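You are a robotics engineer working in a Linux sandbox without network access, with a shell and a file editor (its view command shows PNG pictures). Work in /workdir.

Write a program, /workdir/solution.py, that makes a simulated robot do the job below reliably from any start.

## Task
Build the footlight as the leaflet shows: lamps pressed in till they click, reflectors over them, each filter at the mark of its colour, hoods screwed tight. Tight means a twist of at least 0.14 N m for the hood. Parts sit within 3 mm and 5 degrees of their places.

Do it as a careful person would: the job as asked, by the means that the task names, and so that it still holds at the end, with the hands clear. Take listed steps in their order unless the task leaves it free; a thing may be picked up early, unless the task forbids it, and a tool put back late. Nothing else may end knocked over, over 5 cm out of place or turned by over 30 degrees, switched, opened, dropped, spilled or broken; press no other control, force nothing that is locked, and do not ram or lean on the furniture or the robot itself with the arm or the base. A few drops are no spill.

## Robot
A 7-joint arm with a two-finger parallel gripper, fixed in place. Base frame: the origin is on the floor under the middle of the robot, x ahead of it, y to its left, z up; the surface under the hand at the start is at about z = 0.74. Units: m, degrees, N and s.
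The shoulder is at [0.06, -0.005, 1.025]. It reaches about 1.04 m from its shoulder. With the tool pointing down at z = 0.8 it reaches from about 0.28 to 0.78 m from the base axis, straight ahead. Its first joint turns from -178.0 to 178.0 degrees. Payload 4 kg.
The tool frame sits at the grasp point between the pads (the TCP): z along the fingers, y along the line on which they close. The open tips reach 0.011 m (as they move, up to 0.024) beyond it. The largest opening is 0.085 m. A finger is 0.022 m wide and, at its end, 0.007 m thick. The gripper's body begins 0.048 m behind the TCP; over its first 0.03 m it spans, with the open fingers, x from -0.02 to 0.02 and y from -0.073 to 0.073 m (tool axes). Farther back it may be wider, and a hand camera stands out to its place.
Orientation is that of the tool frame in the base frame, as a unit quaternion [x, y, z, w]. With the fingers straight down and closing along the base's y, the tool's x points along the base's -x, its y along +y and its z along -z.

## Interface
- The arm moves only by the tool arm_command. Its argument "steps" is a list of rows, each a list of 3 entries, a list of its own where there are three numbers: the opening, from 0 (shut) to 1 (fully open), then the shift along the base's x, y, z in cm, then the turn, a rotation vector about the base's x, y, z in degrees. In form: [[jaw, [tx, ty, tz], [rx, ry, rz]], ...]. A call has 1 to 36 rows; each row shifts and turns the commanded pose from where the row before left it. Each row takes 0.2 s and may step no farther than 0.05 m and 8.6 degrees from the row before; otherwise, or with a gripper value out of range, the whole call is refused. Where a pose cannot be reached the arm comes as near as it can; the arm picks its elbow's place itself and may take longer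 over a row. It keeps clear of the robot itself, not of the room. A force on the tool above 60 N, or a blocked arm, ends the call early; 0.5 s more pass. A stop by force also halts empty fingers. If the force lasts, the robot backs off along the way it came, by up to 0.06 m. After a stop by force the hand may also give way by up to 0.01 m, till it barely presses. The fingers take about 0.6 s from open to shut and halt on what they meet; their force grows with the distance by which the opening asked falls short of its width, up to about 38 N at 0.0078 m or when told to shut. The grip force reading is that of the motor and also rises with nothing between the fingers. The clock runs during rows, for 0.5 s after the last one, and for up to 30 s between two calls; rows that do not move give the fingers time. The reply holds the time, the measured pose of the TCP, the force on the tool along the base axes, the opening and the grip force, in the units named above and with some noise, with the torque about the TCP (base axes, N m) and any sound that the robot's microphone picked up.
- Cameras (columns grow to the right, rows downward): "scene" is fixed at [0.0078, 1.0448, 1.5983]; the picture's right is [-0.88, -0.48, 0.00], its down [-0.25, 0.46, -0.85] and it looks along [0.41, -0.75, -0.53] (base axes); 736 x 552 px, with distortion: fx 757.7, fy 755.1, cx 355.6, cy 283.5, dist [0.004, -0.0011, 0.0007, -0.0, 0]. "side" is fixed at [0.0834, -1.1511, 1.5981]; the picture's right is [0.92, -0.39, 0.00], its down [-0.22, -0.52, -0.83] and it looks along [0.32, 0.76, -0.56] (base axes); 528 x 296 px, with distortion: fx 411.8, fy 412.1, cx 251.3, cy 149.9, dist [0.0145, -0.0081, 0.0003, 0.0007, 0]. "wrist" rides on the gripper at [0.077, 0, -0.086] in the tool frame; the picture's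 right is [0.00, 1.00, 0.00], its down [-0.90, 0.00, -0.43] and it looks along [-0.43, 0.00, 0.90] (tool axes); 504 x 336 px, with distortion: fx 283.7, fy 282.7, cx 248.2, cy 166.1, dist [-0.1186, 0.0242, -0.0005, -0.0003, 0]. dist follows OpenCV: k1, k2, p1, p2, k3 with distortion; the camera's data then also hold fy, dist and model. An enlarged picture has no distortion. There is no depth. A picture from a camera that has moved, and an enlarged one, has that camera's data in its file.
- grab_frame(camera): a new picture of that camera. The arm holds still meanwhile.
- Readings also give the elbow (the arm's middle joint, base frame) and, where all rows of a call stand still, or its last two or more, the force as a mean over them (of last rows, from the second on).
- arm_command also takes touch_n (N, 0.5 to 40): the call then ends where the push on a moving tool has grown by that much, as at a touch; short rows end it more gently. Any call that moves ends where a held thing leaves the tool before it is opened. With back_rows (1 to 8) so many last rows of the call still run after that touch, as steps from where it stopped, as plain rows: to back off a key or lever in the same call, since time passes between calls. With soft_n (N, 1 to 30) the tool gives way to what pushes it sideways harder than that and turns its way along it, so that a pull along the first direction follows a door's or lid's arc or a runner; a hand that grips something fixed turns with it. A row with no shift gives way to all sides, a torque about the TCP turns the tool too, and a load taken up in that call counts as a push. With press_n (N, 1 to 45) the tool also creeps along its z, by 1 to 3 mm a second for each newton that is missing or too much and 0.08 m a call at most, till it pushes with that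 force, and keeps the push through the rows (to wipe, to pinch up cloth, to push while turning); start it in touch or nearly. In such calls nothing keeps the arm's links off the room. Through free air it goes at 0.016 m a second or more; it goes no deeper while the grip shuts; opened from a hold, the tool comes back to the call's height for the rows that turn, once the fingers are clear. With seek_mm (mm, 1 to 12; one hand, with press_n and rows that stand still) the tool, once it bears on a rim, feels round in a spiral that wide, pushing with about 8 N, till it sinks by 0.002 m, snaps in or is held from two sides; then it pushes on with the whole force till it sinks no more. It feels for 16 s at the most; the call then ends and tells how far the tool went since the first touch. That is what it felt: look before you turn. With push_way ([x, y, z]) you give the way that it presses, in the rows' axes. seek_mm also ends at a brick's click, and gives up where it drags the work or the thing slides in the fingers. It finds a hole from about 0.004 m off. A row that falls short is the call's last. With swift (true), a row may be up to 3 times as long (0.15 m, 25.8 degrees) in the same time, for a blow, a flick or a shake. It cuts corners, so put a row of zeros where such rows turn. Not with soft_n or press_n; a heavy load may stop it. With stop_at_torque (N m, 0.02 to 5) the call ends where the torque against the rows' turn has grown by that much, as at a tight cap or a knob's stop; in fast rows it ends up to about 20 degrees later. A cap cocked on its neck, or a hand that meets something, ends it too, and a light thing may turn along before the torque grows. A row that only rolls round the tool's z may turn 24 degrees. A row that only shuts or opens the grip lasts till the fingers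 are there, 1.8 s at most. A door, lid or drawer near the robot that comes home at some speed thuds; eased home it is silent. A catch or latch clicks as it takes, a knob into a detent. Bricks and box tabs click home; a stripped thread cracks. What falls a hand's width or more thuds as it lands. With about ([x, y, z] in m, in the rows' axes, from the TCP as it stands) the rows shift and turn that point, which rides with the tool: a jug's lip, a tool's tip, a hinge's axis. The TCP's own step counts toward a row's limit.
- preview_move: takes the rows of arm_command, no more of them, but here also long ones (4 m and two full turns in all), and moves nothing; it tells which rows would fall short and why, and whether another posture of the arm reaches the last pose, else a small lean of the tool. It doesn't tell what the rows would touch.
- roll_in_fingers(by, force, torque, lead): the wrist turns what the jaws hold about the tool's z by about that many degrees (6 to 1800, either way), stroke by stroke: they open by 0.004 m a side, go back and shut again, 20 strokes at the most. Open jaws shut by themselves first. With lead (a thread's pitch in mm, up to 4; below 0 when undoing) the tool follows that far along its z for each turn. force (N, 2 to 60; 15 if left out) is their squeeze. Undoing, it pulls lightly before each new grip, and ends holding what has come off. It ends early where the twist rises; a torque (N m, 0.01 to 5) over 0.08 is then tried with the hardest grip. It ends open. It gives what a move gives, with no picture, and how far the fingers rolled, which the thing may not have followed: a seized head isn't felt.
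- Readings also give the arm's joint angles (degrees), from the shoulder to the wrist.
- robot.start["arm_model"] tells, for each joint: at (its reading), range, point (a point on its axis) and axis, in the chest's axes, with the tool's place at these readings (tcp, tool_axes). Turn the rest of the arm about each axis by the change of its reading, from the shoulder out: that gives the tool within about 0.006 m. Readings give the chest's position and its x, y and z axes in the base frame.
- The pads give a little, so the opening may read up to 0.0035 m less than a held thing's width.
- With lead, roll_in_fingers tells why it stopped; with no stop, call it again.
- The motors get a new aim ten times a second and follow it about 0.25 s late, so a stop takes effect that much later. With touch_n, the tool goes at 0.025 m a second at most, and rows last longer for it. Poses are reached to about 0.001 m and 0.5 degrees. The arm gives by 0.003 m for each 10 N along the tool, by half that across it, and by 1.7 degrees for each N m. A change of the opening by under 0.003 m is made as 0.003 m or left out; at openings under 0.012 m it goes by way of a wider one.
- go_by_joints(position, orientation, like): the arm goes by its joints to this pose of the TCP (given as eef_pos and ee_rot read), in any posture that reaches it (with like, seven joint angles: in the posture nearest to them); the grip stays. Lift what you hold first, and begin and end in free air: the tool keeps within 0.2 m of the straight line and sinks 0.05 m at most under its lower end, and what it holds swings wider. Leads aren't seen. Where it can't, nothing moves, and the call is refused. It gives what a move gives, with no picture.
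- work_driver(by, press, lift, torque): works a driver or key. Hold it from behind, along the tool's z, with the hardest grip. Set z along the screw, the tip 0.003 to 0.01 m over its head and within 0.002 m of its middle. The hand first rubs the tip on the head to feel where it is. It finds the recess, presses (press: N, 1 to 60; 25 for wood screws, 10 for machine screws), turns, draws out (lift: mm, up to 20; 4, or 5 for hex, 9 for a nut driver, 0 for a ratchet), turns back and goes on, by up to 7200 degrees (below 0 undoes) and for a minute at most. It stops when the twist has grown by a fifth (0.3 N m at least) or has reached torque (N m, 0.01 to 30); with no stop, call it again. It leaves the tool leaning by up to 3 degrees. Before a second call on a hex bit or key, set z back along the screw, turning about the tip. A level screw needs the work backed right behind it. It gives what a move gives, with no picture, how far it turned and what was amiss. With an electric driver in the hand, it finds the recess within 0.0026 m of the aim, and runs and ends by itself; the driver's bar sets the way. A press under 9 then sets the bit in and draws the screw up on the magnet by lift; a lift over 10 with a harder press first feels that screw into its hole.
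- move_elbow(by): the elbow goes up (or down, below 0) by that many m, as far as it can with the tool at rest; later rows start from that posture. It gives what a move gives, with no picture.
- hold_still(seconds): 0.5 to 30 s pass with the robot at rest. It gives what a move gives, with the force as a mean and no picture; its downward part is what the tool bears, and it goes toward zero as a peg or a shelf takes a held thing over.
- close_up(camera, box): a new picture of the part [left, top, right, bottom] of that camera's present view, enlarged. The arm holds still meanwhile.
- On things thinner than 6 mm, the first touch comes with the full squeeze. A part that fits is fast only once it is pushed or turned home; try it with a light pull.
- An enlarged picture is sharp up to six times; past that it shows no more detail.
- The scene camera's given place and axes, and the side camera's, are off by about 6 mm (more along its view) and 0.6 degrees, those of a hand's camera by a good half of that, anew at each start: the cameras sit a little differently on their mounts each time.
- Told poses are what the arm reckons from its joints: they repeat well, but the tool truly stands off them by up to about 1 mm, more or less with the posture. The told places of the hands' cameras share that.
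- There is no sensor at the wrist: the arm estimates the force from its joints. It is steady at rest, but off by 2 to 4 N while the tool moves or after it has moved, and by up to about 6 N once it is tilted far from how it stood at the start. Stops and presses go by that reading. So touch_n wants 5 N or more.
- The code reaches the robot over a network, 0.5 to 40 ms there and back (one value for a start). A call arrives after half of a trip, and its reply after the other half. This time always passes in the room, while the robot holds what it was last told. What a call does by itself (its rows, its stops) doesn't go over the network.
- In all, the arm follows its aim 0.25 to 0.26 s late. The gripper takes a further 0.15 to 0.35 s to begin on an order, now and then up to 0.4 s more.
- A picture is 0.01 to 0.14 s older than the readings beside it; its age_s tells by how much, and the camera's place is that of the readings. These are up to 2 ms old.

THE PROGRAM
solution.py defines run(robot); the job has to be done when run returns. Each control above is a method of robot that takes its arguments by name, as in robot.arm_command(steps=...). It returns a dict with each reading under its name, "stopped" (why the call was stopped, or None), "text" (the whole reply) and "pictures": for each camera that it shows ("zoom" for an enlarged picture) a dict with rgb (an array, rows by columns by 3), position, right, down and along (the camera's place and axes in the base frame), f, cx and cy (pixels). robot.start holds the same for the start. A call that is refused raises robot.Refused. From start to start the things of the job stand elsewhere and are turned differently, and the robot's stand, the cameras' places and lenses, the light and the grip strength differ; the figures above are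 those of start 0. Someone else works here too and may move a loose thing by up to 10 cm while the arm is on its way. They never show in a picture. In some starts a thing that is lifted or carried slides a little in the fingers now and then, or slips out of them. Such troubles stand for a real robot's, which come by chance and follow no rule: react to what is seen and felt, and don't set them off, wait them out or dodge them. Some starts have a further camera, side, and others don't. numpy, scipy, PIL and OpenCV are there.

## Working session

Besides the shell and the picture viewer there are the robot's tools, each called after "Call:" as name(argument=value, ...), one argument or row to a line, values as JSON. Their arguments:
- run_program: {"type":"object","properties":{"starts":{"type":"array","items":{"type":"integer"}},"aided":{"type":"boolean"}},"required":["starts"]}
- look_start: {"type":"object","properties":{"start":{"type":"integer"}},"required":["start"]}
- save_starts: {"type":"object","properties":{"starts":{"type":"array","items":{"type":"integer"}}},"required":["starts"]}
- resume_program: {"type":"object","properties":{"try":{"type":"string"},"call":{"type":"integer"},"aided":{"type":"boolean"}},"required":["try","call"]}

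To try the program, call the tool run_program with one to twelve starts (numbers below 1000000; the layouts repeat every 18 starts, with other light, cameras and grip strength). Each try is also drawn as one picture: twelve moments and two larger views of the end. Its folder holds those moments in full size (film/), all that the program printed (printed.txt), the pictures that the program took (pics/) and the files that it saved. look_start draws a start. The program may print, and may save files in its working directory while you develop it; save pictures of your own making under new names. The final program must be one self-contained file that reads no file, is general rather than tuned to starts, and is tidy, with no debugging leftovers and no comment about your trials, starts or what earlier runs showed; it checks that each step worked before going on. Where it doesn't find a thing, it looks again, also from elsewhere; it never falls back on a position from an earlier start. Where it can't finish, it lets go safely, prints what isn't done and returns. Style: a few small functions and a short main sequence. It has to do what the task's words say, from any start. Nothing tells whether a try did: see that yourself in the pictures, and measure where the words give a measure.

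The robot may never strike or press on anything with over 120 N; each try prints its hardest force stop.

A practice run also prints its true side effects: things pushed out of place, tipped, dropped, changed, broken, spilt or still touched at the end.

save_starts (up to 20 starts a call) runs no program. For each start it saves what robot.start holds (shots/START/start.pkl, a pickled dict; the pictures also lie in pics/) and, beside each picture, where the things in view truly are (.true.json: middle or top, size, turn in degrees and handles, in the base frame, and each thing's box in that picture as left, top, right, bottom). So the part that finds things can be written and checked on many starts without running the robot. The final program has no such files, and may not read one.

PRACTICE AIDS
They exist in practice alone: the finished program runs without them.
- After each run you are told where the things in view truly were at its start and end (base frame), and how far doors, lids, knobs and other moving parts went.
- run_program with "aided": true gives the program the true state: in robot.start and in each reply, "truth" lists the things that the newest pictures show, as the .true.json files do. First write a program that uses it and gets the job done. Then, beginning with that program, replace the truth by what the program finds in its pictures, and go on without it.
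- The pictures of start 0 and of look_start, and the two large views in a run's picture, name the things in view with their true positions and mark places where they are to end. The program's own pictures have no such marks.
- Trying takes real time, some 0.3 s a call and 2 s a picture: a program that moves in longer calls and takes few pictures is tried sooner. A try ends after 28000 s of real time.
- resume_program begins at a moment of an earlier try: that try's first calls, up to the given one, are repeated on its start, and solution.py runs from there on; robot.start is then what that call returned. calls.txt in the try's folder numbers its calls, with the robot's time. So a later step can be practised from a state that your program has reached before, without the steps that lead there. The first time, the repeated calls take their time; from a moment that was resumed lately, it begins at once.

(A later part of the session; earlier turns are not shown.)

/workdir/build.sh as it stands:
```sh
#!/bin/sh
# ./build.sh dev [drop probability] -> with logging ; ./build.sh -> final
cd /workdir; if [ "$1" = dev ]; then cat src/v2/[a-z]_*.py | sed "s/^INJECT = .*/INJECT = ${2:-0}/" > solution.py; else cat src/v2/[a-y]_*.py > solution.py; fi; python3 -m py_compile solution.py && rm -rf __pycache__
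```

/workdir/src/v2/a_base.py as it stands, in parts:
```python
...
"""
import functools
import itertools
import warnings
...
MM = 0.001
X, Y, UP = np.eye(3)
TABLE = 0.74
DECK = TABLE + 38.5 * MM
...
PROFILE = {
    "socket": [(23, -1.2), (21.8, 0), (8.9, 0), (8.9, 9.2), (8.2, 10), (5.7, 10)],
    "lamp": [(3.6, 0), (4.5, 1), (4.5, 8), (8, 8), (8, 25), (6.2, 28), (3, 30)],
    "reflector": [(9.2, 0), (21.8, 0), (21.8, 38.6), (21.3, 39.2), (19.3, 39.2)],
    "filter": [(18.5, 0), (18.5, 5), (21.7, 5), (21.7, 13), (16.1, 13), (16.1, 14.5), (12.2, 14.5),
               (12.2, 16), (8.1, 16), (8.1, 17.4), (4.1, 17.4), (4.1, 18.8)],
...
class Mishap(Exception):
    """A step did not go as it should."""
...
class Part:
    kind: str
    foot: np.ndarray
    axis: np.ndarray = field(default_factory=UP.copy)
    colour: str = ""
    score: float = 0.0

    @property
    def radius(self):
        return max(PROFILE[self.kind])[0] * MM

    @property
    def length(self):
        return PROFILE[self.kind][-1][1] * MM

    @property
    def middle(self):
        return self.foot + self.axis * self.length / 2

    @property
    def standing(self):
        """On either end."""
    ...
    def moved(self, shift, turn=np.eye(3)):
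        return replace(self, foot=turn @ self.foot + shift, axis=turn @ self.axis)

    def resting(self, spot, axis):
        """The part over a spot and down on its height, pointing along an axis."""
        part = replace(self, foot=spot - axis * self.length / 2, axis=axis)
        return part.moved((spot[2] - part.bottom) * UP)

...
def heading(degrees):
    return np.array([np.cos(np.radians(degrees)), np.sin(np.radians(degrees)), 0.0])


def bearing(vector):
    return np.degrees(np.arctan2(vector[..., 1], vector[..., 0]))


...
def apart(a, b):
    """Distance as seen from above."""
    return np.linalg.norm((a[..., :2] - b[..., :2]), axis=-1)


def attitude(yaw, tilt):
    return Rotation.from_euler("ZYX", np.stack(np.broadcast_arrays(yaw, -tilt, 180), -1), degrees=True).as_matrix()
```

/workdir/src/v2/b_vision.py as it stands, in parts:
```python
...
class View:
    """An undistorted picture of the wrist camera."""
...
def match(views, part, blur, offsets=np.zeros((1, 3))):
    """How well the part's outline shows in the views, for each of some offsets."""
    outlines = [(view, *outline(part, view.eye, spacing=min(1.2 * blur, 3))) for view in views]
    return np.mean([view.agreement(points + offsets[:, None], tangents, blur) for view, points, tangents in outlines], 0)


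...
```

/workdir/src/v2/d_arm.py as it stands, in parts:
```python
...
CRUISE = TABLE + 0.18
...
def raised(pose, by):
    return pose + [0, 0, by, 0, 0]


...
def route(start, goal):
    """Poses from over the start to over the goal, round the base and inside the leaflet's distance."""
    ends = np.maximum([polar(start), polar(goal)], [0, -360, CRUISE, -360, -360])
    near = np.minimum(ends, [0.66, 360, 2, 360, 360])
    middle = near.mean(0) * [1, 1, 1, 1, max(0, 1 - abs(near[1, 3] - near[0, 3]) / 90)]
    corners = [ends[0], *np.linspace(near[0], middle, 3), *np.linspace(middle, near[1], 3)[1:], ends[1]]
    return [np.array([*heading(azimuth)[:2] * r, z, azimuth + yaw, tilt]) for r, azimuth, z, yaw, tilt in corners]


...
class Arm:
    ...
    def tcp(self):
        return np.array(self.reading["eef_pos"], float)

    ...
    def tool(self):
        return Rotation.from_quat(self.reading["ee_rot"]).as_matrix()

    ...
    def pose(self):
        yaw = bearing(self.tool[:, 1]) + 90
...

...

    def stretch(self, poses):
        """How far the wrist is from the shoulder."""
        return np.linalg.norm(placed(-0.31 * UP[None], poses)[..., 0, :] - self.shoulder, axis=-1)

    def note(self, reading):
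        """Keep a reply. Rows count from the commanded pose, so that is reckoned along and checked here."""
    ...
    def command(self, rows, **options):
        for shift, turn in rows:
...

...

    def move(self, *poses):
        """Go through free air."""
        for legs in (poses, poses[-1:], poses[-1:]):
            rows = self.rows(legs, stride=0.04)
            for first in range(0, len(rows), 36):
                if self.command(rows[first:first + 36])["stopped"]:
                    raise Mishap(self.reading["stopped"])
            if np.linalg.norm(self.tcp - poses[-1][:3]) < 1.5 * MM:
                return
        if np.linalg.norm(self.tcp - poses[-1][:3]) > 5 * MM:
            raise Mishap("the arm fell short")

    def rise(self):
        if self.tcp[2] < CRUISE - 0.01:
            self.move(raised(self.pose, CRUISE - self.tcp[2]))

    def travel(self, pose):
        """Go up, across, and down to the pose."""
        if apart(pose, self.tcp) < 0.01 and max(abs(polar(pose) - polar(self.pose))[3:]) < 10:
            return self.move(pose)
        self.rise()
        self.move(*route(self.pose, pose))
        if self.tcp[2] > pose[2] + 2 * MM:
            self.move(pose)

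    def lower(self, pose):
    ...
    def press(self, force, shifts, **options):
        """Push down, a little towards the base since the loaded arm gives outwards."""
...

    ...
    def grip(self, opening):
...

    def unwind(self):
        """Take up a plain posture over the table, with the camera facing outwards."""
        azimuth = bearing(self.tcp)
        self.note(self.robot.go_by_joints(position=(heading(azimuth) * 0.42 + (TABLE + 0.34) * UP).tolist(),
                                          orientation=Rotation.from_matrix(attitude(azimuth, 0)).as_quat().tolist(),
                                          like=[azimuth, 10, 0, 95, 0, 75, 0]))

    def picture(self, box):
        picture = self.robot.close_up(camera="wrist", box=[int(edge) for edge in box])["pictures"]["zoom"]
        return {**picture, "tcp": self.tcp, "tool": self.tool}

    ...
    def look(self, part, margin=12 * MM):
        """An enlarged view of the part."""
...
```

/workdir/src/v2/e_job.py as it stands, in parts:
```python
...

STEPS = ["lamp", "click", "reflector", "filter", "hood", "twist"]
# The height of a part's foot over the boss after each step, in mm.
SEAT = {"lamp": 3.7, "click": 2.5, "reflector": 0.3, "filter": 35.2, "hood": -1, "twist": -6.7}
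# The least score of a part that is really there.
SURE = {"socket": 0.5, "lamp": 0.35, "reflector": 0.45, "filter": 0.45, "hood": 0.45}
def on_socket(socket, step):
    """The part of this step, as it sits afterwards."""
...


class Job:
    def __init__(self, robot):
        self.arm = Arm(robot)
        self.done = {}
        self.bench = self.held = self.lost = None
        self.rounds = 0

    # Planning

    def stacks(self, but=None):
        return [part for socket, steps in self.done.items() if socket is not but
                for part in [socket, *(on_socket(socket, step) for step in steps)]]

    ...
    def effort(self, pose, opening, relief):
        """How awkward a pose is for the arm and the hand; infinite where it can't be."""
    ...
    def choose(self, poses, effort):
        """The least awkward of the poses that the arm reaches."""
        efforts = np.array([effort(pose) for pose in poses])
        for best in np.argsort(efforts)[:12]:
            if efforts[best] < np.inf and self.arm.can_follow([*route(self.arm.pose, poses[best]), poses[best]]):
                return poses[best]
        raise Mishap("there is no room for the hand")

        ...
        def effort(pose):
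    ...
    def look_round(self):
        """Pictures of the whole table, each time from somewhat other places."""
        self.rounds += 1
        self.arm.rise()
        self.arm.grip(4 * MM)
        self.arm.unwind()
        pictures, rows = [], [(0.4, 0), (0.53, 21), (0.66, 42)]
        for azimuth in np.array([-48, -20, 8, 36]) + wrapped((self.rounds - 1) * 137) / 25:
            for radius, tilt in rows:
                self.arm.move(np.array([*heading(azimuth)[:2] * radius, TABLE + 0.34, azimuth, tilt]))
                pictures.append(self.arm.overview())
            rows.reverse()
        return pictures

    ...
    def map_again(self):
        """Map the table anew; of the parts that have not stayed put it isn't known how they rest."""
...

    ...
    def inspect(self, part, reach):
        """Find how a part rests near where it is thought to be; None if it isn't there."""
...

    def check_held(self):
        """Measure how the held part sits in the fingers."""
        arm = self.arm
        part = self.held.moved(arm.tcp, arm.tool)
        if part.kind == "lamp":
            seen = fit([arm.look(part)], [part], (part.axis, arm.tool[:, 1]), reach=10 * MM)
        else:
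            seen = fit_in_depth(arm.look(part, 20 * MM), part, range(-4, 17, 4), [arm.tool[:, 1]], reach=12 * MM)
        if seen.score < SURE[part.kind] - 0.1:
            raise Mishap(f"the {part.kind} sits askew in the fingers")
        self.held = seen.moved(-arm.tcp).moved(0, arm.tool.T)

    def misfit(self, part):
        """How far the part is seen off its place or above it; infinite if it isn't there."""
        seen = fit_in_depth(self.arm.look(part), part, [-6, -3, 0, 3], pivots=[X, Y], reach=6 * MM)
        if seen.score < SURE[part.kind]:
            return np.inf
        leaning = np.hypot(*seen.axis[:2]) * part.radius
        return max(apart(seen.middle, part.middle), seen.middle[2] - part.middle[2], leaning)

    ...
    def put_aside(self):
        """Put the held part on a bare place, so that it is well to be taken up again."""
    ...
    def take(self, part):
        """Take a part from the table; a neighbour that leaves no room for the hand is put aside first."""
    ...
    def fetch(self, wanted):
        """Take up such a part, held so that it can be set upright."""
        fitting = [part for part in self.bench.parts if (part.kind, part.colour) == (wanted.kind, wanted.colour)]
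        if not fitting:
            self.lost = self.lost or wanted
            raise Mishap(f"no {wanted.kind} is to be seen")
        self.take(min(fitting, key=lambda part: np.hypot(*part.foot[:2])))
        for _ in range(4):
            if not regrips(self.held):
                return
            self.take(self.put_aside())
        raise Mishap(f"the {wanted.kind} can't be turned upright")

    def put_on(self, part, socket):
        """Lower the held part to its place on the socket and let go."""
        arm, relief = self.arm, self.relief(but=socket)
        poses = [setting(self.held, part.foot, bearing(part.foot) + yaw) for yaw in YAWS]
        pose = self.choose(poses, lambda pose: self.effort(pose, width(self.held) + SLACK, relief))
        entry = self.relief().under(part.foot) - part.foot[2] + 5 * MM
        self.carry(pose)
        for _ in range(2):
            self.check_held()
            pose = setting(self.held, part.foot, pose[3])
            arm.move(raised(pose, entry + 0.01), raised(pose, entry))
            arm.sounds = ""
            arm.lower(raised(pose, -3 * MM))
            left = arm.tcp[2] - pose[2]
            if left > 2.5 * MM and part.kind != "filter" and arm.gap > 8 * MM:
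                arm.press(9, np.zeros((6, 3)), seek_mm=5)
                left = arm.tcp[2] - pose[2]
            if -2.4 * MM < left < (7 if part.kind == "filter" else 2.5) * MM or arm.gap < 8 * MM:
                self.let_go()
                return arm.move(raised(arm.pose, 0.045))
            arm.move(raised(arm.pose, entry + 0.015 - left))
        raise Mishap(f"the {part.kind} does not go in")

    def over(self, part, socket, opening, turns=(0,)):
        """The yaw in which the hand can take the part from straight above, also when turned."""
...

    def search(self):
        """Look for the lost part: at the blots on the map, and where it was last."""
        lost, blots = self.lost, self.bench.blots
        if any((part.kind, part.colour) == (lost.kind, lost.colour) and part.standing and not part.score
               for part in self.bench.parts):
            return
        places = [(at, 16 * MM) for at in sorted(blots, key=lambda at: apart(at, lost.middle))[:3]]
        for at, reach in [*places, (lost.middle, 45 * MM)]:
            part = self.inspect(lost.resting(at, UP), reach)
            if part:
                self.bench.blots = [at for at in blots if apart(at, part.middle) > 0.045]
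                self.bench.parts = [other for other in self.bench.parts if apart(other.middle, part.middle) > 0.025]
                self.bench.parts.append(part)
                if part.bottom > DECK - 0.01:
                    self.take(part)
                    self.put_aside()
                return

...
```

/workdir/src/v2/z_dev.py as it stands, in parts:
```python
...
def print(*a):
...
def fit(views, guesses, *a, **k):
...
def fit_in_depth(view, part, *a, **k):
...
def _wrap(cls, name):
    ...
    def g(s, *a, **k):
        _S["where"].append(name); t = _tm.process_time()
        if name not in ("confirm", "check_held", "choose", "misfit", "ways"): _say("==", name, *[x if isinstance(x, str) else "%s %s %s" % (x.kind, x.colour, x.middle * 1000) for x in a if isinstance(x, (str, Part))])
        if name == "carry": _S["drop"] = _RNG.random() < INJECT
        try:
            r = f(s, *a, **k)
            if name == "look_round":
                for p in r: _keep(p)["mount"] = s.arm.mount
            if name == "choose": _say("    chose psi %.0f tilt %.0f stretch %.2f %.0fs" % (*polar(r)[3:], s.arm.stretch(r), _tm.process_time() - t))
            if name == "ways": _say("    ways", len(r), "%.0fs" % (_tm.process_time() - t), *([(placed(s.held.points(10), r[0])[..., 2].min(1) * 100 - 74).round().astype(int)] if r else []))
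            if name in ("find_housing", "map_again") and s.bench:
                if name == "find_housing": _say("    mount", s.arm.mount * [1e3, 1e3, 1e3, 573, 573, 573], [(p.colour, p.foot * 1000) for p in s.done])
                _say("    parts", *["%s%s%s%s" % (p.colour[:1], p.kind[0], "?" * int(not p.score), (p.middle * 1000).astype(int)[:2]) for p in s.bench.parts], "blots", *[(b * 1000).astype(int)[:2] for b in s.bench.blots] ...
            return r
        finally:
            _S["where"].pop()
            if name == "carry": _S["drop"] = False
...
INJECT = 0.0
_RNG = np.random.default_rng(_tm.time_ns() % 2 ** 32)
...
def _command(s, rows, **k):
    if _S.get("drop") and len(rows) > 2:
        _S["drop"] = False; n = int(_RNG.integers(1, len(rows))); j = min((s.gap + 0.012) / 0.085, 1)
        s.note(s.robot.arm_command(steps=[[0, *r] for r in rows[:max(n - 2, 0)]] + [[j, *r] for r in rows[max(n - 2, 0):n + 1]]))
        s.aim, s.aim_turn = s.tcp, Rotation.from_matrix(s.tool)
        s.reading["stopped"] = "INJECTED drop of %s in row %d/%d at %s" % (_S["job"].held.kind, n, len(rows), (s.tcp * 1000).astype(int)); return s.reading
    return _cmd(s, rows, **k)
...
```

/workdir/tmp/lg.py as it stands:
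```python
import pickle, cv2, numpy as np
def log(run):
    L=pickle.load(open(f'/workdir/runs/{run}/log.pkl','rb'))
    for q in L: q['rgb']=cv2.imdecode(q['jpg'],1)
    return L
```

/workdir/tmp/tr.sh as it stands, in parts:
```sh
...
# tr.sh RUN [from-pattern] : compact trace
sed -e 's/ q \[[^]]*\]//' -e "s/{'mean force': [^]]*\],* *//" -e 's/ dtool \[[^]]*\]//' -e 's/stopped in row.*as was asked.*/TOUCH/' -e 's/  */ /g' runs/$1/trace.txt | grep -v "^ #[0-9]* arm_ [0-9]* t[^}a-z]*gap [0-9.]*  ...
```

```bash
cd /workdir; grep "^  #1[4-7][0-9] " runs/019_start42/trace.txt | sed -e 's/F \[[^]]*\]//' -e "s/{'mean.*//" | cut -c1-250 | sed -n '4,26p'
```

```text
  #143 arm_ 1  t193 [ 562.5 -158.8  873.1]  gap 0.0 q [13, 49, 58, 85, 136, -70, -144]  
  #145 arm_ 2  t194 [ 562.5 -158.8  920.5]  gap 0.0 q [14, 46, 61, 81, 139, -75, -147]  
  #146 arm_ 15  t198 [610.2 227.4 920.5]  gap 0.0 q [44, 51, 52, 64, 141, -80, -158]  
  #149 arm_ 1  t200 [610.3 227.1 920.7]  gap 25.9 q [44, 51, 52, 64, 140, -80, -158]  
  #150 arm_ 11  t203 [612.1 222.4 920.5]  gap 25.9 q [41, 49, 45, 64, 146, -78, -121]  
  #151 arm_ 4  t204 [612.  222.2 790.5]  gap 25.9 q [41, 57, 40, 72, 142, -62, -117]  
  #153 arm_ 1  t205 [612.  222.6 790.6]  gap 25.9 q [41, 57, 40, 72, 142, -63, -116]  
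  #154 arm_ 6 {'touch_n': 6} t207 [611.6 222.2 765.6]  gap 25.9 q [40, 59, 39, 73, 140, -60, -115]  
  #156 arm_ 1  t208 [612.3 223.3 765.9]  gap 25.9 q [41, 59, 39, 73, 140, -60, -115]  
  #157 arm_ 1  t209 [612.4 223.2 765.9]  gap 15.7 q [41, 59, 39, 73, 140, -60, -115]  
  #160 arm_ 14  t213 [506.3 261.7 786.2]  gap 15.7 q [69, 76, 87, 92, 103, -87, -175]  
  #161 arm_ 5 {'touch_n': 6} t214 [506.1 260.  765.8]  gap 15.7 q [69, 77, 85, 93, 101, -85, -174]  
  #162 arm_ 1  t216 [506.6 260.6 765.7]  gap 25.7 q [69, 77, 85, 93, 101, -85, -174]  
  #164 arm_ 4  t217 [505.8 260.6 920. ]  gap 25.7 q [66, 77, 112, 84, 101, -112, -175]  
  #165 arm_ 11  t220 [505.5 257.4 919.3]  gap 25.7 q [69, 67, 98, 85, 112, -99, -133]  
  #167 preview {'would fall short': 'row 8 (row 8: joint 7 at its end (1 is at the shoulder); short by 0.15 m and 2.0 degrees; another posture of the arm reaches the last pose)'}
  #168 preview {'would fall short': 'row 6, 7, 8 (row 6: joint 7 at its end (1 is at the shoulder); short by 0.001 m and 8.0 degrees; another posture of the arm reaches the last pose)'}
  #170 arm_ 1  t221 [505.5 257.4 919.3]  gap 25.7 q [69, 67, 98, 85, 112, -99, -133]  
  #171 arm_ 11  t224 [505.3 261.4 920.1]  gap 25.7 q [67, 75, 110, 84, 103, -111, -175]  
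  #172 arm_ 4  t226 [506.  262.  790.7]  gap 25.7 q [69, 83, 97, 92, 97, -96, -173]  
  #174 arm_ 1  t226 [506.5 261.2 791.7]  gap 25.7 q [69, 82, 97, 92, 97, -96, -174]  
  #175 arm_ 6 {'touch_n': 6} t228 [506.  260.5 765.7]  gap 25.7 q [69, 84, 95, 93, 95, -94, -173]  
  #177 arm_ 1  t229 [506.  260.4 765.7]  gap 15.7 q [69, 84, 95, 93, 95, -94, -173]  
```

```bash
cd /workdir && python3 - <<'EOF'
def rep(a,b):
    global s
    assert s.count(a)==1,(s.count(a),a)
    s=s.replace(a,b)
def between(a,b,new):
    global s
    i=s.index(a); j=s.index(b,i) if b else len(s)
    s=s[:i]+new+s[j:]
p='src/v2/d_arm.py'; s=open(p).read()
rep("[0, -360, CRUISE, -360, -360])","[0, -360, CRUISE, -360, -30])")
rep('''        if self.tcp[2] < CRUISE - 0.01:
            self.move(raised(self.pose, CRUISE - self.tcp[2]))
''','''        if self.tcp[2] < CRUISE - 0.01:
            self.sweep(route(self.pose, self.pose)[:1])
''')
rep('''    def move(self, *poses):
        """Go through free air."""
        for legs in (poses, poses[-1:], poses[-1:]):
            rows = self.rows(legs, stride=0.04)
            for first in range(0, len(rows), 36):
                if self.command(rows[first:first + 36])["stopped"]:
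                    raise Mishap(self.reading["stopped"])
''','''    def sweep(self, poses):
        """Go through free air, as near to the poses as the arm can."""
        rows = self.rows(poses, stride=0.04)
        for first in range(0, len(rows), 36):
            if self.command(rows[first:first + 36])["stopped"]:
                raise Mishap(self.reading["stopped"])

    def move(self, *poses):
        """As sweep, but the last pose has to be reached."""
        for legs in (poses, poses[-1:], poses[-1:]):
            self.sweep(legs)
''')
rep('''        self.move(*route(self.pose, pose))
        if self.tcp[2] > pose[2] + 2 * MM:
            self.move(pose)
''','''        self.sweep(route(self.pose, pose))
        if apart(pose, self.tcp) > 0.01:
            raise Mishap("the arm fell short")
        self.move(pose)
''')
between("    def unwind(self):","    def picture(",'''    def unwind(self):
        """Take up a plain posture over the table, with the camera facing outwards."""
        azimuth = bearing(self.tcp)
        place = heading(azimuth) * 0.42 + (TABLE + 0.34) * UP
        self.rise()
        self.sweep([np.array([*place, self.pose[3], 0])])
        self.note(self.robot.go_by_joints(position=place.tolist(), like=[azimuth, 10, 0, 95, 0, 75, 0],
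                                          orientation=Rotation.from_matrix(attitude(azimuth, 0)).as_quat().tolist()))

''')
rep('''    def stretch(self, poses):''','''    @property
    def wound(self):
        """Whether the elbow has swung far round or the wrist has flipped over."""
        joints = self.reading["joint angles"]
        return abs(joints[2]) > 80 or abs(joints[4]) > 100 or joints[5] < 0

    def stretch(self, poses):''')
open(p,'w').write(s)

p='src/v2/e_job.py'; s=open(p).read()
rep('''STEPS = ["lamp", "click", "reflector", "filter", "hood", "twist"]
''','''STEPS = ["lamp", "click", "reflector", "filter", "hood", "twist"]
# The leaflet's picture to which each step belongs.
STAGE = dict(zip(STEPS, [1, 1, 2, 3, 4, 4]))
''')
rep('''

class Job:''','''

def alike(parts, model):
    return [part for part in parts if (part.kind, part.colour) == (model.kind, model.colour)]


class Job:''')
rep("        self.rounds = 0\n","        self.rounds = self.mishaps = 0\n")
rep('''    def stacks(self, but=None):''','''    def left(self):
        """The sockets' steps that are still to do, in the leaflet's order."""
        steps = [(socket, step) for socket, done in self.done.items() for step in STEPS[len(done):]]
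        return sorted(steps, key=lambda entry: STAGE[entry[1]])

    def stacks(self, but=None):''')
rep('''        efforts = np.array([effort(pose) for pose in poses])
''','''        if self.arm.wound and not self.held:
            self.arm.unwind()
        efforts = np.array([effort(pose) for pose in poses])
''')
rep('''        self.arm.rise()
        self.arm.grip(4 * MM)
        self.arm.unwind()
''','''        self.arm.unwind()
        self.arm.grip(4 * MM)
''')
between("    def check_held(self):","    def misfit(",'''    def check_held(self):
        """Measure how the held part sits in the fingers. A lamp shows too faintly for more than a slide."""
        arm = self.arm
        part = self.held.moved(arm.tcp, arm.tool)
        if part.kind == "lamp":
            seen = fit([arm.look(part)], [part.moved(-4 * MM * UP)], (UP, 0.1 * arm.tool[:, 1]), reach=6 * MM)
        else:
            seen = fit_in_depth(arm.look(part, 20 * MM), part, range(-4, 17, 4), [arm.tool[:, 1]], reach=12 * MM)
        if seen.score > SURE[part.kind]:
            self.held = seen.moved(-arm.tcp).moved(0, arm.tool.T)
        elif part.kind != "lamp":
            raise Mishap(f"the {part.kind} sits askew in the fingers")

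''')
rep('''        fitting = [part for part in self.bench.parts if (part.kind, part.colour) == (wanted.kind, wanted.colour)]
''','''        fitting = alike(self.bench.parts, wanted)
''')
rep('''                arm.press(9, np.zeros((6, 3)), seek_mm=5)
                left = arm.tcp[2] - pose[2]
''','''                felt = arm.press(9, np.zeros((6, 3)), seek_mm=5)["stopped"] or ""
                left = arm.tcp[2] - pose[2]
                if part.kind == "lamp" and "sank" in felt:
                    left = min(left, 0)
''')
rep("            arm.move(raised(arm.pose, entry + 0.015 - left))\n","            arm.move(raised(pose, entry + 0.015))\n")
rep("arm.move(raised(pose, entry + 0.015))","arm.move(raised(arm.pose, pose[2] + entry + 0.015 - arm.tcp[2]))")
between("    def search(self):",None,'''    def search(self, lost):
        """Look for a part that the map lacks: at the blots, and where it was last."""
        places = [(apart(at, lost.middle), at, 16 * MM) for at in self.bench.blots] + [(0.12, lost.middle, 45 * MM)]
        for _, at, reach in sorted(places, key=lambda place: place[0]):
            with contextlib.suppress(Mishap):
                part = self.inspect(lost.resting(at, UP), reach)
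                if part:
                    return part

    def recover(self):
        """After a mishap: free the hand, map the table anew, and find what has fallen."""
        arm = self.arm
        if self.held:
            arm.grip(0)
            self.lost = self.put_aside() if arm.gap > 8 * MM else self.held.moved(arm.tcp, arm.tool)
            self.held = None
        if self.bench:
            self.map_again()
        lost, needed = self.lost, [on_socket(socket, step) for socket, step in self.left() if step in PROFILE]
        if lost and len(alike(self.bench.parts, lost)) < len(alike(needed, lost)):
            part = self.search(lost)
            if part:
                self.bench.parts = [other for other in self.bench.parts if apart(other.middle, part.middle) > 0.025]
                self.bench.parts.append(part)
                if part.bottom > DECK - 0.01:
                    self.take(part)
                    self.put_aside()
        self.lost = None

    def persist(self, action):
        """Do something; after a mishap, set things right and try again."""
        for attempt in range(min(6, 30 - self.mishaps)):
            try:
                if attempt:
                    self.recover()
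                return action()
            except (Mishap, self.arm.robot.Refused) as mishap:
                self.mishaps += 1
                print("Mishap:", mishap)
        raise Mishap("too many mishaps")

    def next_step(self):
        socket, step = self.left()[0]
        {"click": self.press_home, "twist": self.screw}.get(step, self.add)(socket, step)
        self.done[socket].append(step)


def run(robot):
    warnings.simplefilter("ignore", RuntimeWarning)
    job = Job(robot)
    try:
        job.persist(job.find_housing)
        while job.left():
            job.persist(job.next_step)
    except Mishap as mishap:
        print("Not finished:", mishap)
    job.arm.rise()
''')
open(p,'w').write(s)
p='src/v2/a_base.py'; s=open(p).read()
rep("import functools\n","import contextlib\nimport functools\n")
open(p,'w').write(s)
p='src/v2/z_dev.py'; s=open(p).read()
rep("n = int(_RNG.integers(1, len(rows)));","n = int(_RNG.integers(1 if _RNG.random() < 0.6 else max(1, len(rows) - 5), len(rows)));")
rep('''_S["drop"] = _RNG.random() < INJECT''','''_S["drop"] = _RNG.random() < INJECT * (0.3 if "recover" in _S["where"] or _S.get("last") else 1); _S["last"] = _S["drop"]''')
open(p,'w').write(s)
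EOF
cd tmp; cat > s7.py <<'EOF'
from env import *
from lg import log
import glob
for r in sorted(glob.glob('/workdir/runs/019_*')):
    for q in log(r.split('/')[-1]):
        if q['where'].endswith('check_held') and q['fits'][0][0]=='lamp':
            v=View(q,q['mount']); part=Part(*q['guess'])
            s=fit([v],[part.moved(-4*MM*UP)],(UP,0.1*q['tool'][:,1]),reach=6*MM)
            print(r[-2:],q['id'],'%.2f nominal %.2f'%(s.score,match([v],part,1)[0]),((s.foot-part.foot)*1000).round(1),end=' | ')
    print()
EOF
python3 s7.py
```

```text
38 27 0.63 nominal 0.34 [ 0.3 -0.3 -0.5] | 38 52 0.55 nominal 0.38 [-0.5 -0.1  0.3] | 38 56 0.52 nominal 0.48 [-0.1 -0.2 -0.1] | 38 60 0.55 nominal 0.32 [-0.1 -0.4 -0.1] | 38 61 0.34 nominal 0.24 [-0.  -0.2 -3.2] | 
39 27 0.53 nominal 0.60 [ 0.3 -0.5 -0.2] | 39 35 0.47 nominal 0.53 [ 0.3 -0.5  0. ] | 39 39 0.44 nominal 0.34 [-0.1 -0.5 -1.4] | 39 44 0.48 nominal 0.47 [-0.2 -0.4  0.3] | 
40 27 0.62 nominal 0.46 [-0.1  0.1  0.3] | 40 35 0.59 nominal 0.51 [-0.5  0.   0.1] | 40 43 0.54 nominal 0.23 [ 0.2  0.3 -0.5] | 40 59 0.38 nominal 0.25 [-0.3 -0.3 -1. ] | 
42 24 0.58 nominal 0.53 [ 0.2 -0.1 -0.2] | 42 29 0.54 nominal 0.46 [ 0.4 -0.1 -0.1] | 42 34 0.62 nominal 0.59 [ 0.  -0.   0.1] | 42 66 0.51 nominal 0.54 [ 0.3 -0.3  0.3] | 
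```

```bash
cd /workdir && python3 - <<'EOF'
p='src/v2/e_job.py'; s=open(p).read()
a='''            seen = fit([arm.look(part)], [part.moved(-4 * MM * UP)], (UP, 0.1 * arm.tool[:, 1]), reach=6 * MM)
'''
b='''            guesses = [part.moved(-slide * MM * UP) for slide in (0, 4, 8)]
            seen = fit([arm.look(part)], guesses, (UP, 0.3 * arm.tool[:, 1]), reach=2 * MM)
'''
assert a in s; open(p,'w').write(s.replace(a,b))
EOF
cd tmp; sed -i "s/s=fit(\[v\].*/s=fit([v],[part.moved(-d*MM*UP) for d in (0,4,8)],(UP,0.3*q['tool'][:,1]),reach=2*MM)/" s7.py; python3 s7.py; cd ..; ./build.sh dev 0.3
```

```text
38 27 0.63 nominal 0.34 [ 0.3 -0.3 -0.5] | 38 52 0.53 nominal 0.38 [-0.6 -0.1  0.2] | 38 56 0.53 nominal 0.48 [-0.1 -0.2 -0.1] | 38 60 0.55 nominal 0.32 [-0.1 -0.4 -0.1] | 38 61 0.34 nominal 0.24 [-0.  -0.2 -3.1] | 
39 27 0.53 nominal 0.60 [ 0.4 -0.5 -0.2] | 39 35 0.55 nominal 0.53 [-0.1  0.2  0.1] | 39 39 0.44 nominal 0.34 [-0.1 -0.5 -1.4] | 39 44 0.53 nominal 0.47 [0.  0.1 0.2] | 
40 27 0.57 nominal 0.46 [ 0.2 -0.2  0.3] | 40 35 0.59 nominal 0.51 [-0.5  0.   0.1] | 40 43 0.54 nominal 0.23 [ 0.2  0.3 -0.5] | 40 59 0.47 nominal 0.25 [ 0.2  0.3 -0.4] | 
42 24 0.58 nominal 0.53 [ 0.2 -0.1 -0.2] | 42 29 0.55 nominal 0.46 [ 0.4 -0.1 -0.1] | 42 34 0.61 nominal 0.59 [ 0.  -0.   0.1] | 42 66 0.64 nominal 0.54 [-0.2  0.1  0.2] | 
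```

Call:
run_program(
  starts=[38,44,45,46],
)

```text
start 38: the program ran to its end; ended at 962 s after 754 calls; force stops 0; side effects: none; picture: runs/020_start38/film.png
truly, at the start (base frame, m): footlight housing middle [0.495, -0.167, 0.768], turned -59.0 degrees; reflector middle [0.565, 0.284, 0.76], turned 56.0 degrees; red filter middle [0.73, -0.124, 0.75], turned -148.0 degrees; reflector middle [0.671, 0.11, 0.76], turned -89.0 degrees; green filter middle [0.691, -0.288, 0.75], turned -85.0 degrees; reflector middle [0.707, 0.243, 0.76], turned -1.0 degrees; blue filter middle [0.743, 0.04, 0.75], turned 15.0 degrees; reflector middle [0.878, 0.102, 0.76], turned -23.0 degrees; yellow filter middle [0.73, -0.212, 0.75], turned -56.0 degrees; lamp middle [0.393, 0.095, 0.748], turned -9.0 degrees; hood middle [0.497, -0.406, 0.77], turned 76.0 degrees; lamp middle [0.528, 0.082, 0.748], turned -120.0 degrees; hood middle [0.491, -0.499, 0.77], turned 91.0 degrees; lamp middle [0.593, 0.111, 0.763], turned -92.0 degrees; hood middle [0.677, -0.408, 0.77], turned 28.0 degrees; lamp middle [0.592, 0.066, 0.763], turned -92.0 degrees
truly, at the end (base frame, m): footlight housing middle [0.495, -0.167, 0.768], turned -59.0 degrees; reflector middle [0.562, -0.278, 0.807], turned 2.0 degrees; red filter middle [0.73, -0.124, 0.75], turned -148.0 degrees; reflector middle [0.518, -0.203, 0.807], turned -120.0 degrees; green filter middle [0.691, -0.288, 0.75], turned -85.0 degrees; reflector middle [0.474, -0.13, 0.807], turned -30.0 degrees; blue filter middle [0.675, -0.007, 0.75], turned 5.0 degrees; reflector middle [0.429, -0.057, 0.807], turned -97.0 degrees; yellow filter middle [0.562, -0.278, 0.831], turned -66.0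 degrees; hood middle [0.497, -0.406, 0.77], turned 76.0 degrees; lamp middle [0.518, -0.204, 0.804], turned 142.0 degrees; hood middle [0.491, -0.499, 0.77], turned 91.0 degrees; lamp middle [0.429, -0.056, 0.804], turned -109.0 degrees; hood middle [0.677, -0.408, 0.77], turned 28.0 degrees; lamp middle [0.473, -0.13, 0.804], turned -173.0 degrees; hood middle [0.686, -0.618, 0.77], turned -119.0 degrees
#65 Mishap: INJECTED drop of lamp in row 15/20 at [437 119 787]
#166 Mishap: INJECTED drop of lamp in row 2/4 at [513 113 787]
#350 Mishap: INJECTED drop of reflector in row 8/21 at [663  59 794]
#401 Mishap: the reflector is not where it was
#531 Mishap: INJECTED drop of filter in row 5/16 at [658 -45 786]
#579 Mishap: the filter is not where it was
#622 Mishap: the filter is not where it was
#665 Mishap: the filter is not where it was
#708 Mishap: the filter is not where it was
#753 Mishap: the filter is not where it was
#753 Not finished: too many mishaps
real 764 s, cpu 115 s

start 44: the program ran to its end; ended at 1020 s after 753 calls; force stops 0; side effects: none; picture: runs/020_start44/film.png
truly, at the start (base frame, m): footlight housing middle [0.504, -0.21, 0.768], turned 71.0 degrees; reflector middle [0.59, 0.121, 0.76], turned 47.0 degrees; red filter middle [0.659, -0.157, 0.75], turned -3.0 degrees; reflector middle [0.625, 0.029, 0.76], turned 25.0 degrees; green filter middle [0.726, -0.315, 0.75], turned -85.0 degrees; reflector middle [0.646, 0.206, 0.76], turned 84.0 degrees; blue filter middle [0.689, -0.057, 0.75], turned 91.0 degrees; reflector middle [0.72, 0.115, 0.76], turned 114.0 degrees; yellow filter middle [0.661, -0.275, 0.75], turned -97.0 degrees; lamp middle [0.471, 0.262, 0.748], turned -23.0 degrees; hood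 middle [0.364, -0.493, 0.77], turned -78.0 degrees; lamp middle [0.515, 0.13, 0.763], turned -93.0 degrees; hood middle [0.478, -0.495, 0.77], turned -124.0 degrees; lamp middle [0.304, 0.028, 0.748], turned 51.0 degrees; hood middle [0.613, -0.468, 0.77], turned -58.0 degrees; lamp middle [0.349, 0.03, 0.748], turned -64.0 degrees
truly, at the end (base frame, m): footlight housing middle [0.504, -0.21, 0.768], turned 71.0 degrees; reflector middle [0.546, -0.088, 0.807], turned -145.0 degrees; red filter middle [0.659, -0.157, 0.75], turned -3.0 degrees; reflector middle [0.518, -0.169, 0.807], turned 4.0 degrees; green filter middle [0.726, -0.315, 0.75], turned -85.0 degrees; reflector middle [0.492, -0.251, 0.807], turned 40.0 degrees; blue filter middle [0.69, -0.057, 0.75], turned 92.0 degrees; reflector middle [0.464, -0.333, 0.807], turned 67.0 degrees; yellow filter middle [0.43, 0.179, 0.762], turned -134.0 degrees; lamp middle [0.491, -0.251, 0.804], turned 32.0 degrees; hood middle [0.364, -0.493, 0.77], turned -78.0 degrees; lamp middle [0.463, -0.332, 0.804], turned -94.0 degrees; hood middle [0.478, -0.495, 0.77], turned -124.0 degrees; lamp middle [0.546, -0.088, 0.804], turned -69.0 degrees; hood middle [0.613, -0.468, 0.77], turned -58.0 degrees; lamp middle [0.518, -0.169, 0.804], turned -78.0 degrees
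#165 Mishap: INJECTED drop of lamp in row 7/24 at [440 -18 796]
#199 Mishap: no lamp is to be seen
#300 Mishap: INJECTED drop of reflector in row 8/10 at [547 -64 872]
#351 Mishap: INJECTED drop of reflector in row 5/12 at [556  41 808]
#579 Mishap: the filter is not where it was
#607 Mishap: no filter is to be seen
#660 Mishap: the filter is not where it was
#688 Mishap: no filter is to be seen
#724 Mishap: there is no room for the hand
#753 Mishap: no filter is to be seen
#753 Not finished: too many mishaps
real 833 s, cpu 121 s

start 45: the program ran to its end; ended at 899 s after 700 calls; force stops 0; side effects: none; picture: runs/020_start45/film.png
truly, at the start (base frame, m): footlight housing middle [0.543, -0.213, 0.768], turned -92.0 degrees; reflector middle [0.664, 0.287, 0.76], turned 118.0 degrees; red filter middle [0.694, -0.115, 0.75], turned -87.0 degrees; reflector middle [0.654, 0.101, 0.76], turned -149.0 degrees; green filter middle [0.659, -0.306, 0.75], turned -111.0 degrees; reflector middle [0.758, 0.191, 0.76], turned -17.0 degrees; blue filter middle [0.658, -0.019, 0.75], turned 108.0 degrees; reflector middle [0.794, 0.098, 0.76], turned 35.0 degrees; yellow filter middle [0.696, -0.195, 0.75], turned -139.0 degrees; lamp middle [0.649, 0.046, 0.748], turned 177.0 degrees; hood middle [0.391, -0.391, 0.77], turned -99.0 degrees; lamp middle [0.469, 0.043, 0.748], turned -44.0 degrees; hood middle [0.403, -0.502, 0.77], turned 150.0 degrees; lamp middle [0.58, 0.06, 0.748], turned 148.0 degrees; hood middle [0.697, -0.458, 0.77], turned -76.0 degrees; lamp middle [0.444, -0.034, 0.748], turned 6.0 degrees
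truly, at the end (base frame, m): footlight housing middle [0.543, -0.213, 0.768], turned -92.0 degrees; reflector middle [0.542, -0.255, 0.807], turned 70.0 degrees; red filter middle [0.43, -0.14, 0.75], turned -126.0 degrees; reflector middle [0.54, -0.342, 0.807], turned -124.0 degrees; green filter middle [0.659, -0.306, 0.75], turned -111.0 degrees; reflector middle [0.388, -0.196, 0.76], turned -159.0 degrees; blue filter middle [0.658, -0.019, 0.75], turned 108.0 degrees; reflector middle [0.794, 0.098, 0.76], turned 35.0 degrees; yellow filter middle [0.696, -0.195, 0.75], turned -139.0 degrees; lamp middle [0.545, -0.17, 0.804], turned -66.0 degrees; hood middle [0.391, -0.391, 0.77], turned -99.0 degrees; lamp middle [0.542, -0.256, 0.804], turned -131.0 degrees; hood middle [0.403, -0.502, 0.77], turned 150.0 degrees; lamp middle [0.547, -0.084, 0.804], turned -101.0 degrees; hood middle [0.697, -0.458, 0.77], turned -76.0 degrees; lamp middle [0.54, -0.342, 0.804], turned -130.0 degrees
#174 Mishap: INJECTED drop of lamp in row 11/20 at [ 643 -149  831]
#270 Mishap: INJECTED drop of lamp in row 10/15 at [542   2 785]
#349 Mishap: INJECTED drop of reflector in row 11/23 at [ 652 -159  807]
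#438 Mishap: INJECTED drop of reflector in row 5/23 at [720  78 793]
#488 Mishap: the reflector is not where it was
#539 Mishap: INJECTED drop of reflector in row 9/14 at [ 623 -116  830]
#579 Mishap: no reflector is to be seen
#642 Mishap: the reflector does not go in
#699 Mishap: INJECTED drop of reflector in row 6/8 at [ 523 -179  872]
#699 Not finished: too many mishaps
real 707 s, cpu 99 s

start 46: the program ran to its end; ended at 412 s after 330 calls; force stops 0; side effects: none; picture: runs/020_start46/film.png
truly, at the start (base frame, m): footlight housing middle [0.438, -0.242, 0.768], turned 176.0 degrees; reflector middle [0.676, 0.142, 0.76], turned 36.0 degrees; red filter middle [0.596, -0.096, 0.75], turned -106.0 degrees; reflector middle [0.65, 0.049, 0.76], turned -63.0 degrees; green filter middle [0.707, -0.333, 0.75], turned -106.0 degrees; reflector middle [0.689, 0.242, 0.76], turned -103.0 degrees; blue filter middle [0.64, -0.024, 0.75], turned -100.0 degrees; reflector middle [0.814, 0.071, 0.76], turned 58.0 degrees; yellow filter middle [0.693, -0.223, 0.75], turned -133.0 degrees; lamp middle [0.598, 0.145, 0.748], turned 105.0 degrees; hood middle [0.433, -0.431, 0.77], turned -19.0 degrees; lamp middle [0.423, 0.124, 0.763], turned -88.0 degrees; hood middle [0.595, -0.527, 0.77], turned 36.0 degrees; lamp middle [0.49, 0.102, 0.748], turned -69.0 degrees; hood middle [0.599, -0.43, 0.77], turned -69.0 degrees; lamp middle [0.554, -0.019, 0.748], turned -23.0 degrees
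truly, at the end (base frame, m): footlight housing middle [0.438, -0.242, 0.768], turned 176.0 degrees; reflector middle [0.676, 0.142, 0.76], turned 36.0 degrees; red filter middle [0.596, -0.096, 0.75], turned -106.0 degrees; reflector middle [0.65, 0.049, 0.76], turned -63.0 degrees; green filter middle [0.707, -0.333, 0.75], turned -106.0 degrees; reflector middle [0.689, 0.242, 0.76], turned -103.0 degrees; blue filter middle [0.64, -0.024, 0.75], turned -100.0 degrees; reflector middle [0.814, 0.071, 0.76], turned 58.0 degrees; yellow filter middle [0.693, -0.223, 0.75], turned -133.0 degrees; lamp middle [0.598, 0.145, 0.748], turned 105.0 degrees; hood middle [0.433, -0.431, 0.77], turned -19.0 degrees; lamp middle [0.309, -0.234, 0.804], turned -140.0 degrees; hood middle [0.595, -0.527, 0.77], turned 36.0 degrees; lamp middle [0.395, -0.239, 0.804], turned -31.0 degrees; hood middle [0.599, -0.43, 0.77], turned -69.0 degrees; lamp middle [0.559, -0.001, 0.748], turned 67.0 degrees
#129 Mishap: INJECTED drop of lamp in row 2/16 at [559 -12 786]
#171 Mishap: a part is not where it was
#215 Mishap: a part is not where it was
#246 Mishap: no lamp is to be seen
#288 Mishap: a part is not where it was
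#329 Mishap: a part is not where it was
#329 Not finished: too many mishaps
real 354 s, cpu 62 s
```

```bash
cd /workdir; cat > tmp/seg.sh <<'EOF'
#!/bin/sh
# seg.sh RUN FROM TO [width]: trace between call numbers, without carry noise
awk -v a=$2 -v b=$3 '/^  #[0-9]/{n=substr($1,2)+0} n>=a&&n<=b' /workdir/runs/$1/trace.txt | sed -e 's/ q \[[^]]*\]//' -e "s/{'mean force': [^]]*\],* *//" -e 's/stopped in row.*as was asked.*/TOUCH/' -e 's/  */ /g' -e 's/\[ /[/g' -e "s/{'touch_n': 6}/low/" -e 's/ [0-9]s$//' | grep -v "^ #[0-9]* arm_ [0-9]* t[^}a-z]*gap [0-9.]* *}* *$\|== carry\|== map_again\|== look_round\|== recover\| go_b \|^ ways" | cut -c1-${4:-150}
EOF
chmod +x tmp/seg.sh; tmp/seg.sh 020_start38 555 625 260; echo ------; tmp/seg.sh 020_start46 150 216 260
```

```text
 parts h[680 -407] h[688 -617] h[494 -497] h[500 -405] rf[732 -123] bf?[676 -5] gf[694 -287] blots [1014 -477] [1012 132]
== fetch filter blue [517.8 -203.8 831.1]
== inspect filter blue [676. -6. 749.4]
 chose psi -53 tilt 45 stretch 0.45
 chose psi 53 tilt 45 stretch 0.45
 fit[142] inspect filter 0.74 [673.3 -7.2 750.3] d [-2.7 -1.2 0.9] ax [24 3 -96]
== pick filter blue [673.3 -7.2 750.3]
 chose psi 30 tilt -15 stretch 0.68
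 fit[143] confirm filter 0.42 [675.4 -6.7 750.3] d [2.1 0.4 0. ] ax [24 3 -96]
!!! Mishap: the filter is not where it was
 parts h[680 -407] h[688 -617] h[494 -497] h[500 -405] bf?[676 -5] rf[732 -123] gf[694 -287] blots [1014 -501] [960 60] [966 -413]
== fetch filter blue [517.8 -203.8 831.1]
== inspect filter blue [676. -6. 749.4]
 chose psi -53 tilt 45 stretch 0.45
 chose psi 53 tilt 45 stretch 0.45
 fit[157] inspect filter 0.74 [673.4 -7.1 750.8] d [-2.6 -1.1 1.4] ax [24 -4 -96]
== pick filter blue [673.4 -7.1 750.8]
 chose psi -30 tilt -15 stretch 0.68
 fit[158] confirm filter 0.40 [675.4 -7.5 750.8] d [2. -0.5 0. ] ax [24 -4 -96]
!!! Mishap: the filter is not where it was
------
 parts h[434 -429] h[600 -427] bf[640 -23] rf[596 -93] r[688 244] r[650 50] r[676 142] r[814 72] l?[598 146] l?[560 0] blots [974 -23] [430 -777] [968 110] [840 22]
== fetch lamp [480.5 -244.7 805.2]
== inspect lamp [560. 0. 748.]
 chose psi 0 tilt 0 stretch 0.54
 fit[45] inspect lamp 0.30 [564.1 -3.1 748. ] d [4.1 -3.1 0. ] ax [92 -38 0]
 chose psi -41 tilt -25 stretch 0.67
 chose psi 41 tilt -25 stretch 0.67
 fit[47] inspect lamp 0.27 [561.4 -1.9 747.5] d [1.4 -1.9 -7.5] ax [91 -39 -3]
!!! Mishap: a part is not where it was
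 parts h?[558 -609] h[434 -429] h[600 -427] h?[594 -525] yf?[694 -221] bf[640 -23] gf?[708 -331] rf[596 -93] r[676 142] r[650 50] r[688 244] r[814 72] l?[596 150] l?[558 0] blots [976 -513] [972 -651] [978 26] [1006 -431] [968 -441] [972 124] [1010 -321] [1008
== fetch lamp [480.5 -244.7 805.2]
== inspect lamp [558. 0. 748.]
 chose psi 0 tilt 0 stretch 0.53
 fit[60] inspect lamp 0.28 [563.9 -3.2 748. ] d [5.9 -3.2 0. ] ax [90 -43 0]
 chose psi -41 tilt -25 stretch 0.67
 chose psi 41 tilt -25 stretch 0.67
 fit[62] inspect lamp 0.26 [561.3 -1.9 747.8] d [3.3 -1.9 -7.2] ax [90 -41 -6]
!!! Mishap: a part is not where it was
```

```bash
cd /workdir/tmp; python3 ov.py 4 460 020_start38:141,142,143,158 020_start46:45,46,47,60; cd ..; grep -h " parts " runs/020_start46/trace.txt | cut -c1-250
```

```text
    parts h[ 434 -429] h[ 558 -609] h[ 600 -427] h[ 596 -525] yf[ 694 -221] bf[640 -23] gf[ 708 -331] rf[596 -93] r[676 142] r[688 244] r[650  50] r[814  72] l[422 126] l?[490 102] l?[596 148] l?[554 -17] blots [ 976 -527] [ 970 -415] [1004 -347] [ 9
    parts h[ 434 -429] h[ 600 -427] bf[640 -23] rf[596 -93] r[688 244] r[650  50] r[676 142] r[814  72] l?[598 146] l?[560   0] blots [974 -23] [ 430 -777] [968 110] [840  22]
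    parts h?[ 558 -609] h[ 434 -429] h[ 600 -427] h?[ 594 -525] yf?[ 694 -221] bf[640 -23] gf?[ 708 -331] rf[596 -93] r[676 142] r[650  50] r[688 244] r[814  72] l?[596 150] l?[558   0] blots [ 976 -513] [ 972 -651] [978  26] [1006 -431] [ 968 -441] 
    parts h[ 434 -429] h?[ 558 -609] h[ 600 -427] h?[ 596 -525] gf?[ 708 -331] blots [ 978 -541] [966 416] [998  64] [ 970 -423] [976 710] [ 974 -633] [ 974 -701] [978 306] [1006 -369] [972 510] [972 532] [1008 -327] [972 592] [980 138] [974 644] [10
    parts h?[ 558 -609] h[ 600 -427] h[ 434 -429] h?[ 594 -525] yf?[ 694 -221] bf?[640 -23] gf?[ 708 -331] rf?[596 -93] r?[676 142] r?[650  50] r?[690 244] r?[814  72] l?[596 150] l?[560   0] blots [ 972 -519] [ 988 -449] [976  46] [1008 -297]
    parts h[ 434 -429] h?[ 558 -609] h[ 600 -427] h?[ 596 -525] yf?[ 694 -221] bf?[640 -23] gf?[ 708 -331] rf?[596 -93] r?[676 142] r?[688 244] r?[650  50] r?[814  72] l?[596 150] l?[560   0] blots [ 976 -521] [ 968 -425] [ 972 -653] [ 972 -709] [100
```

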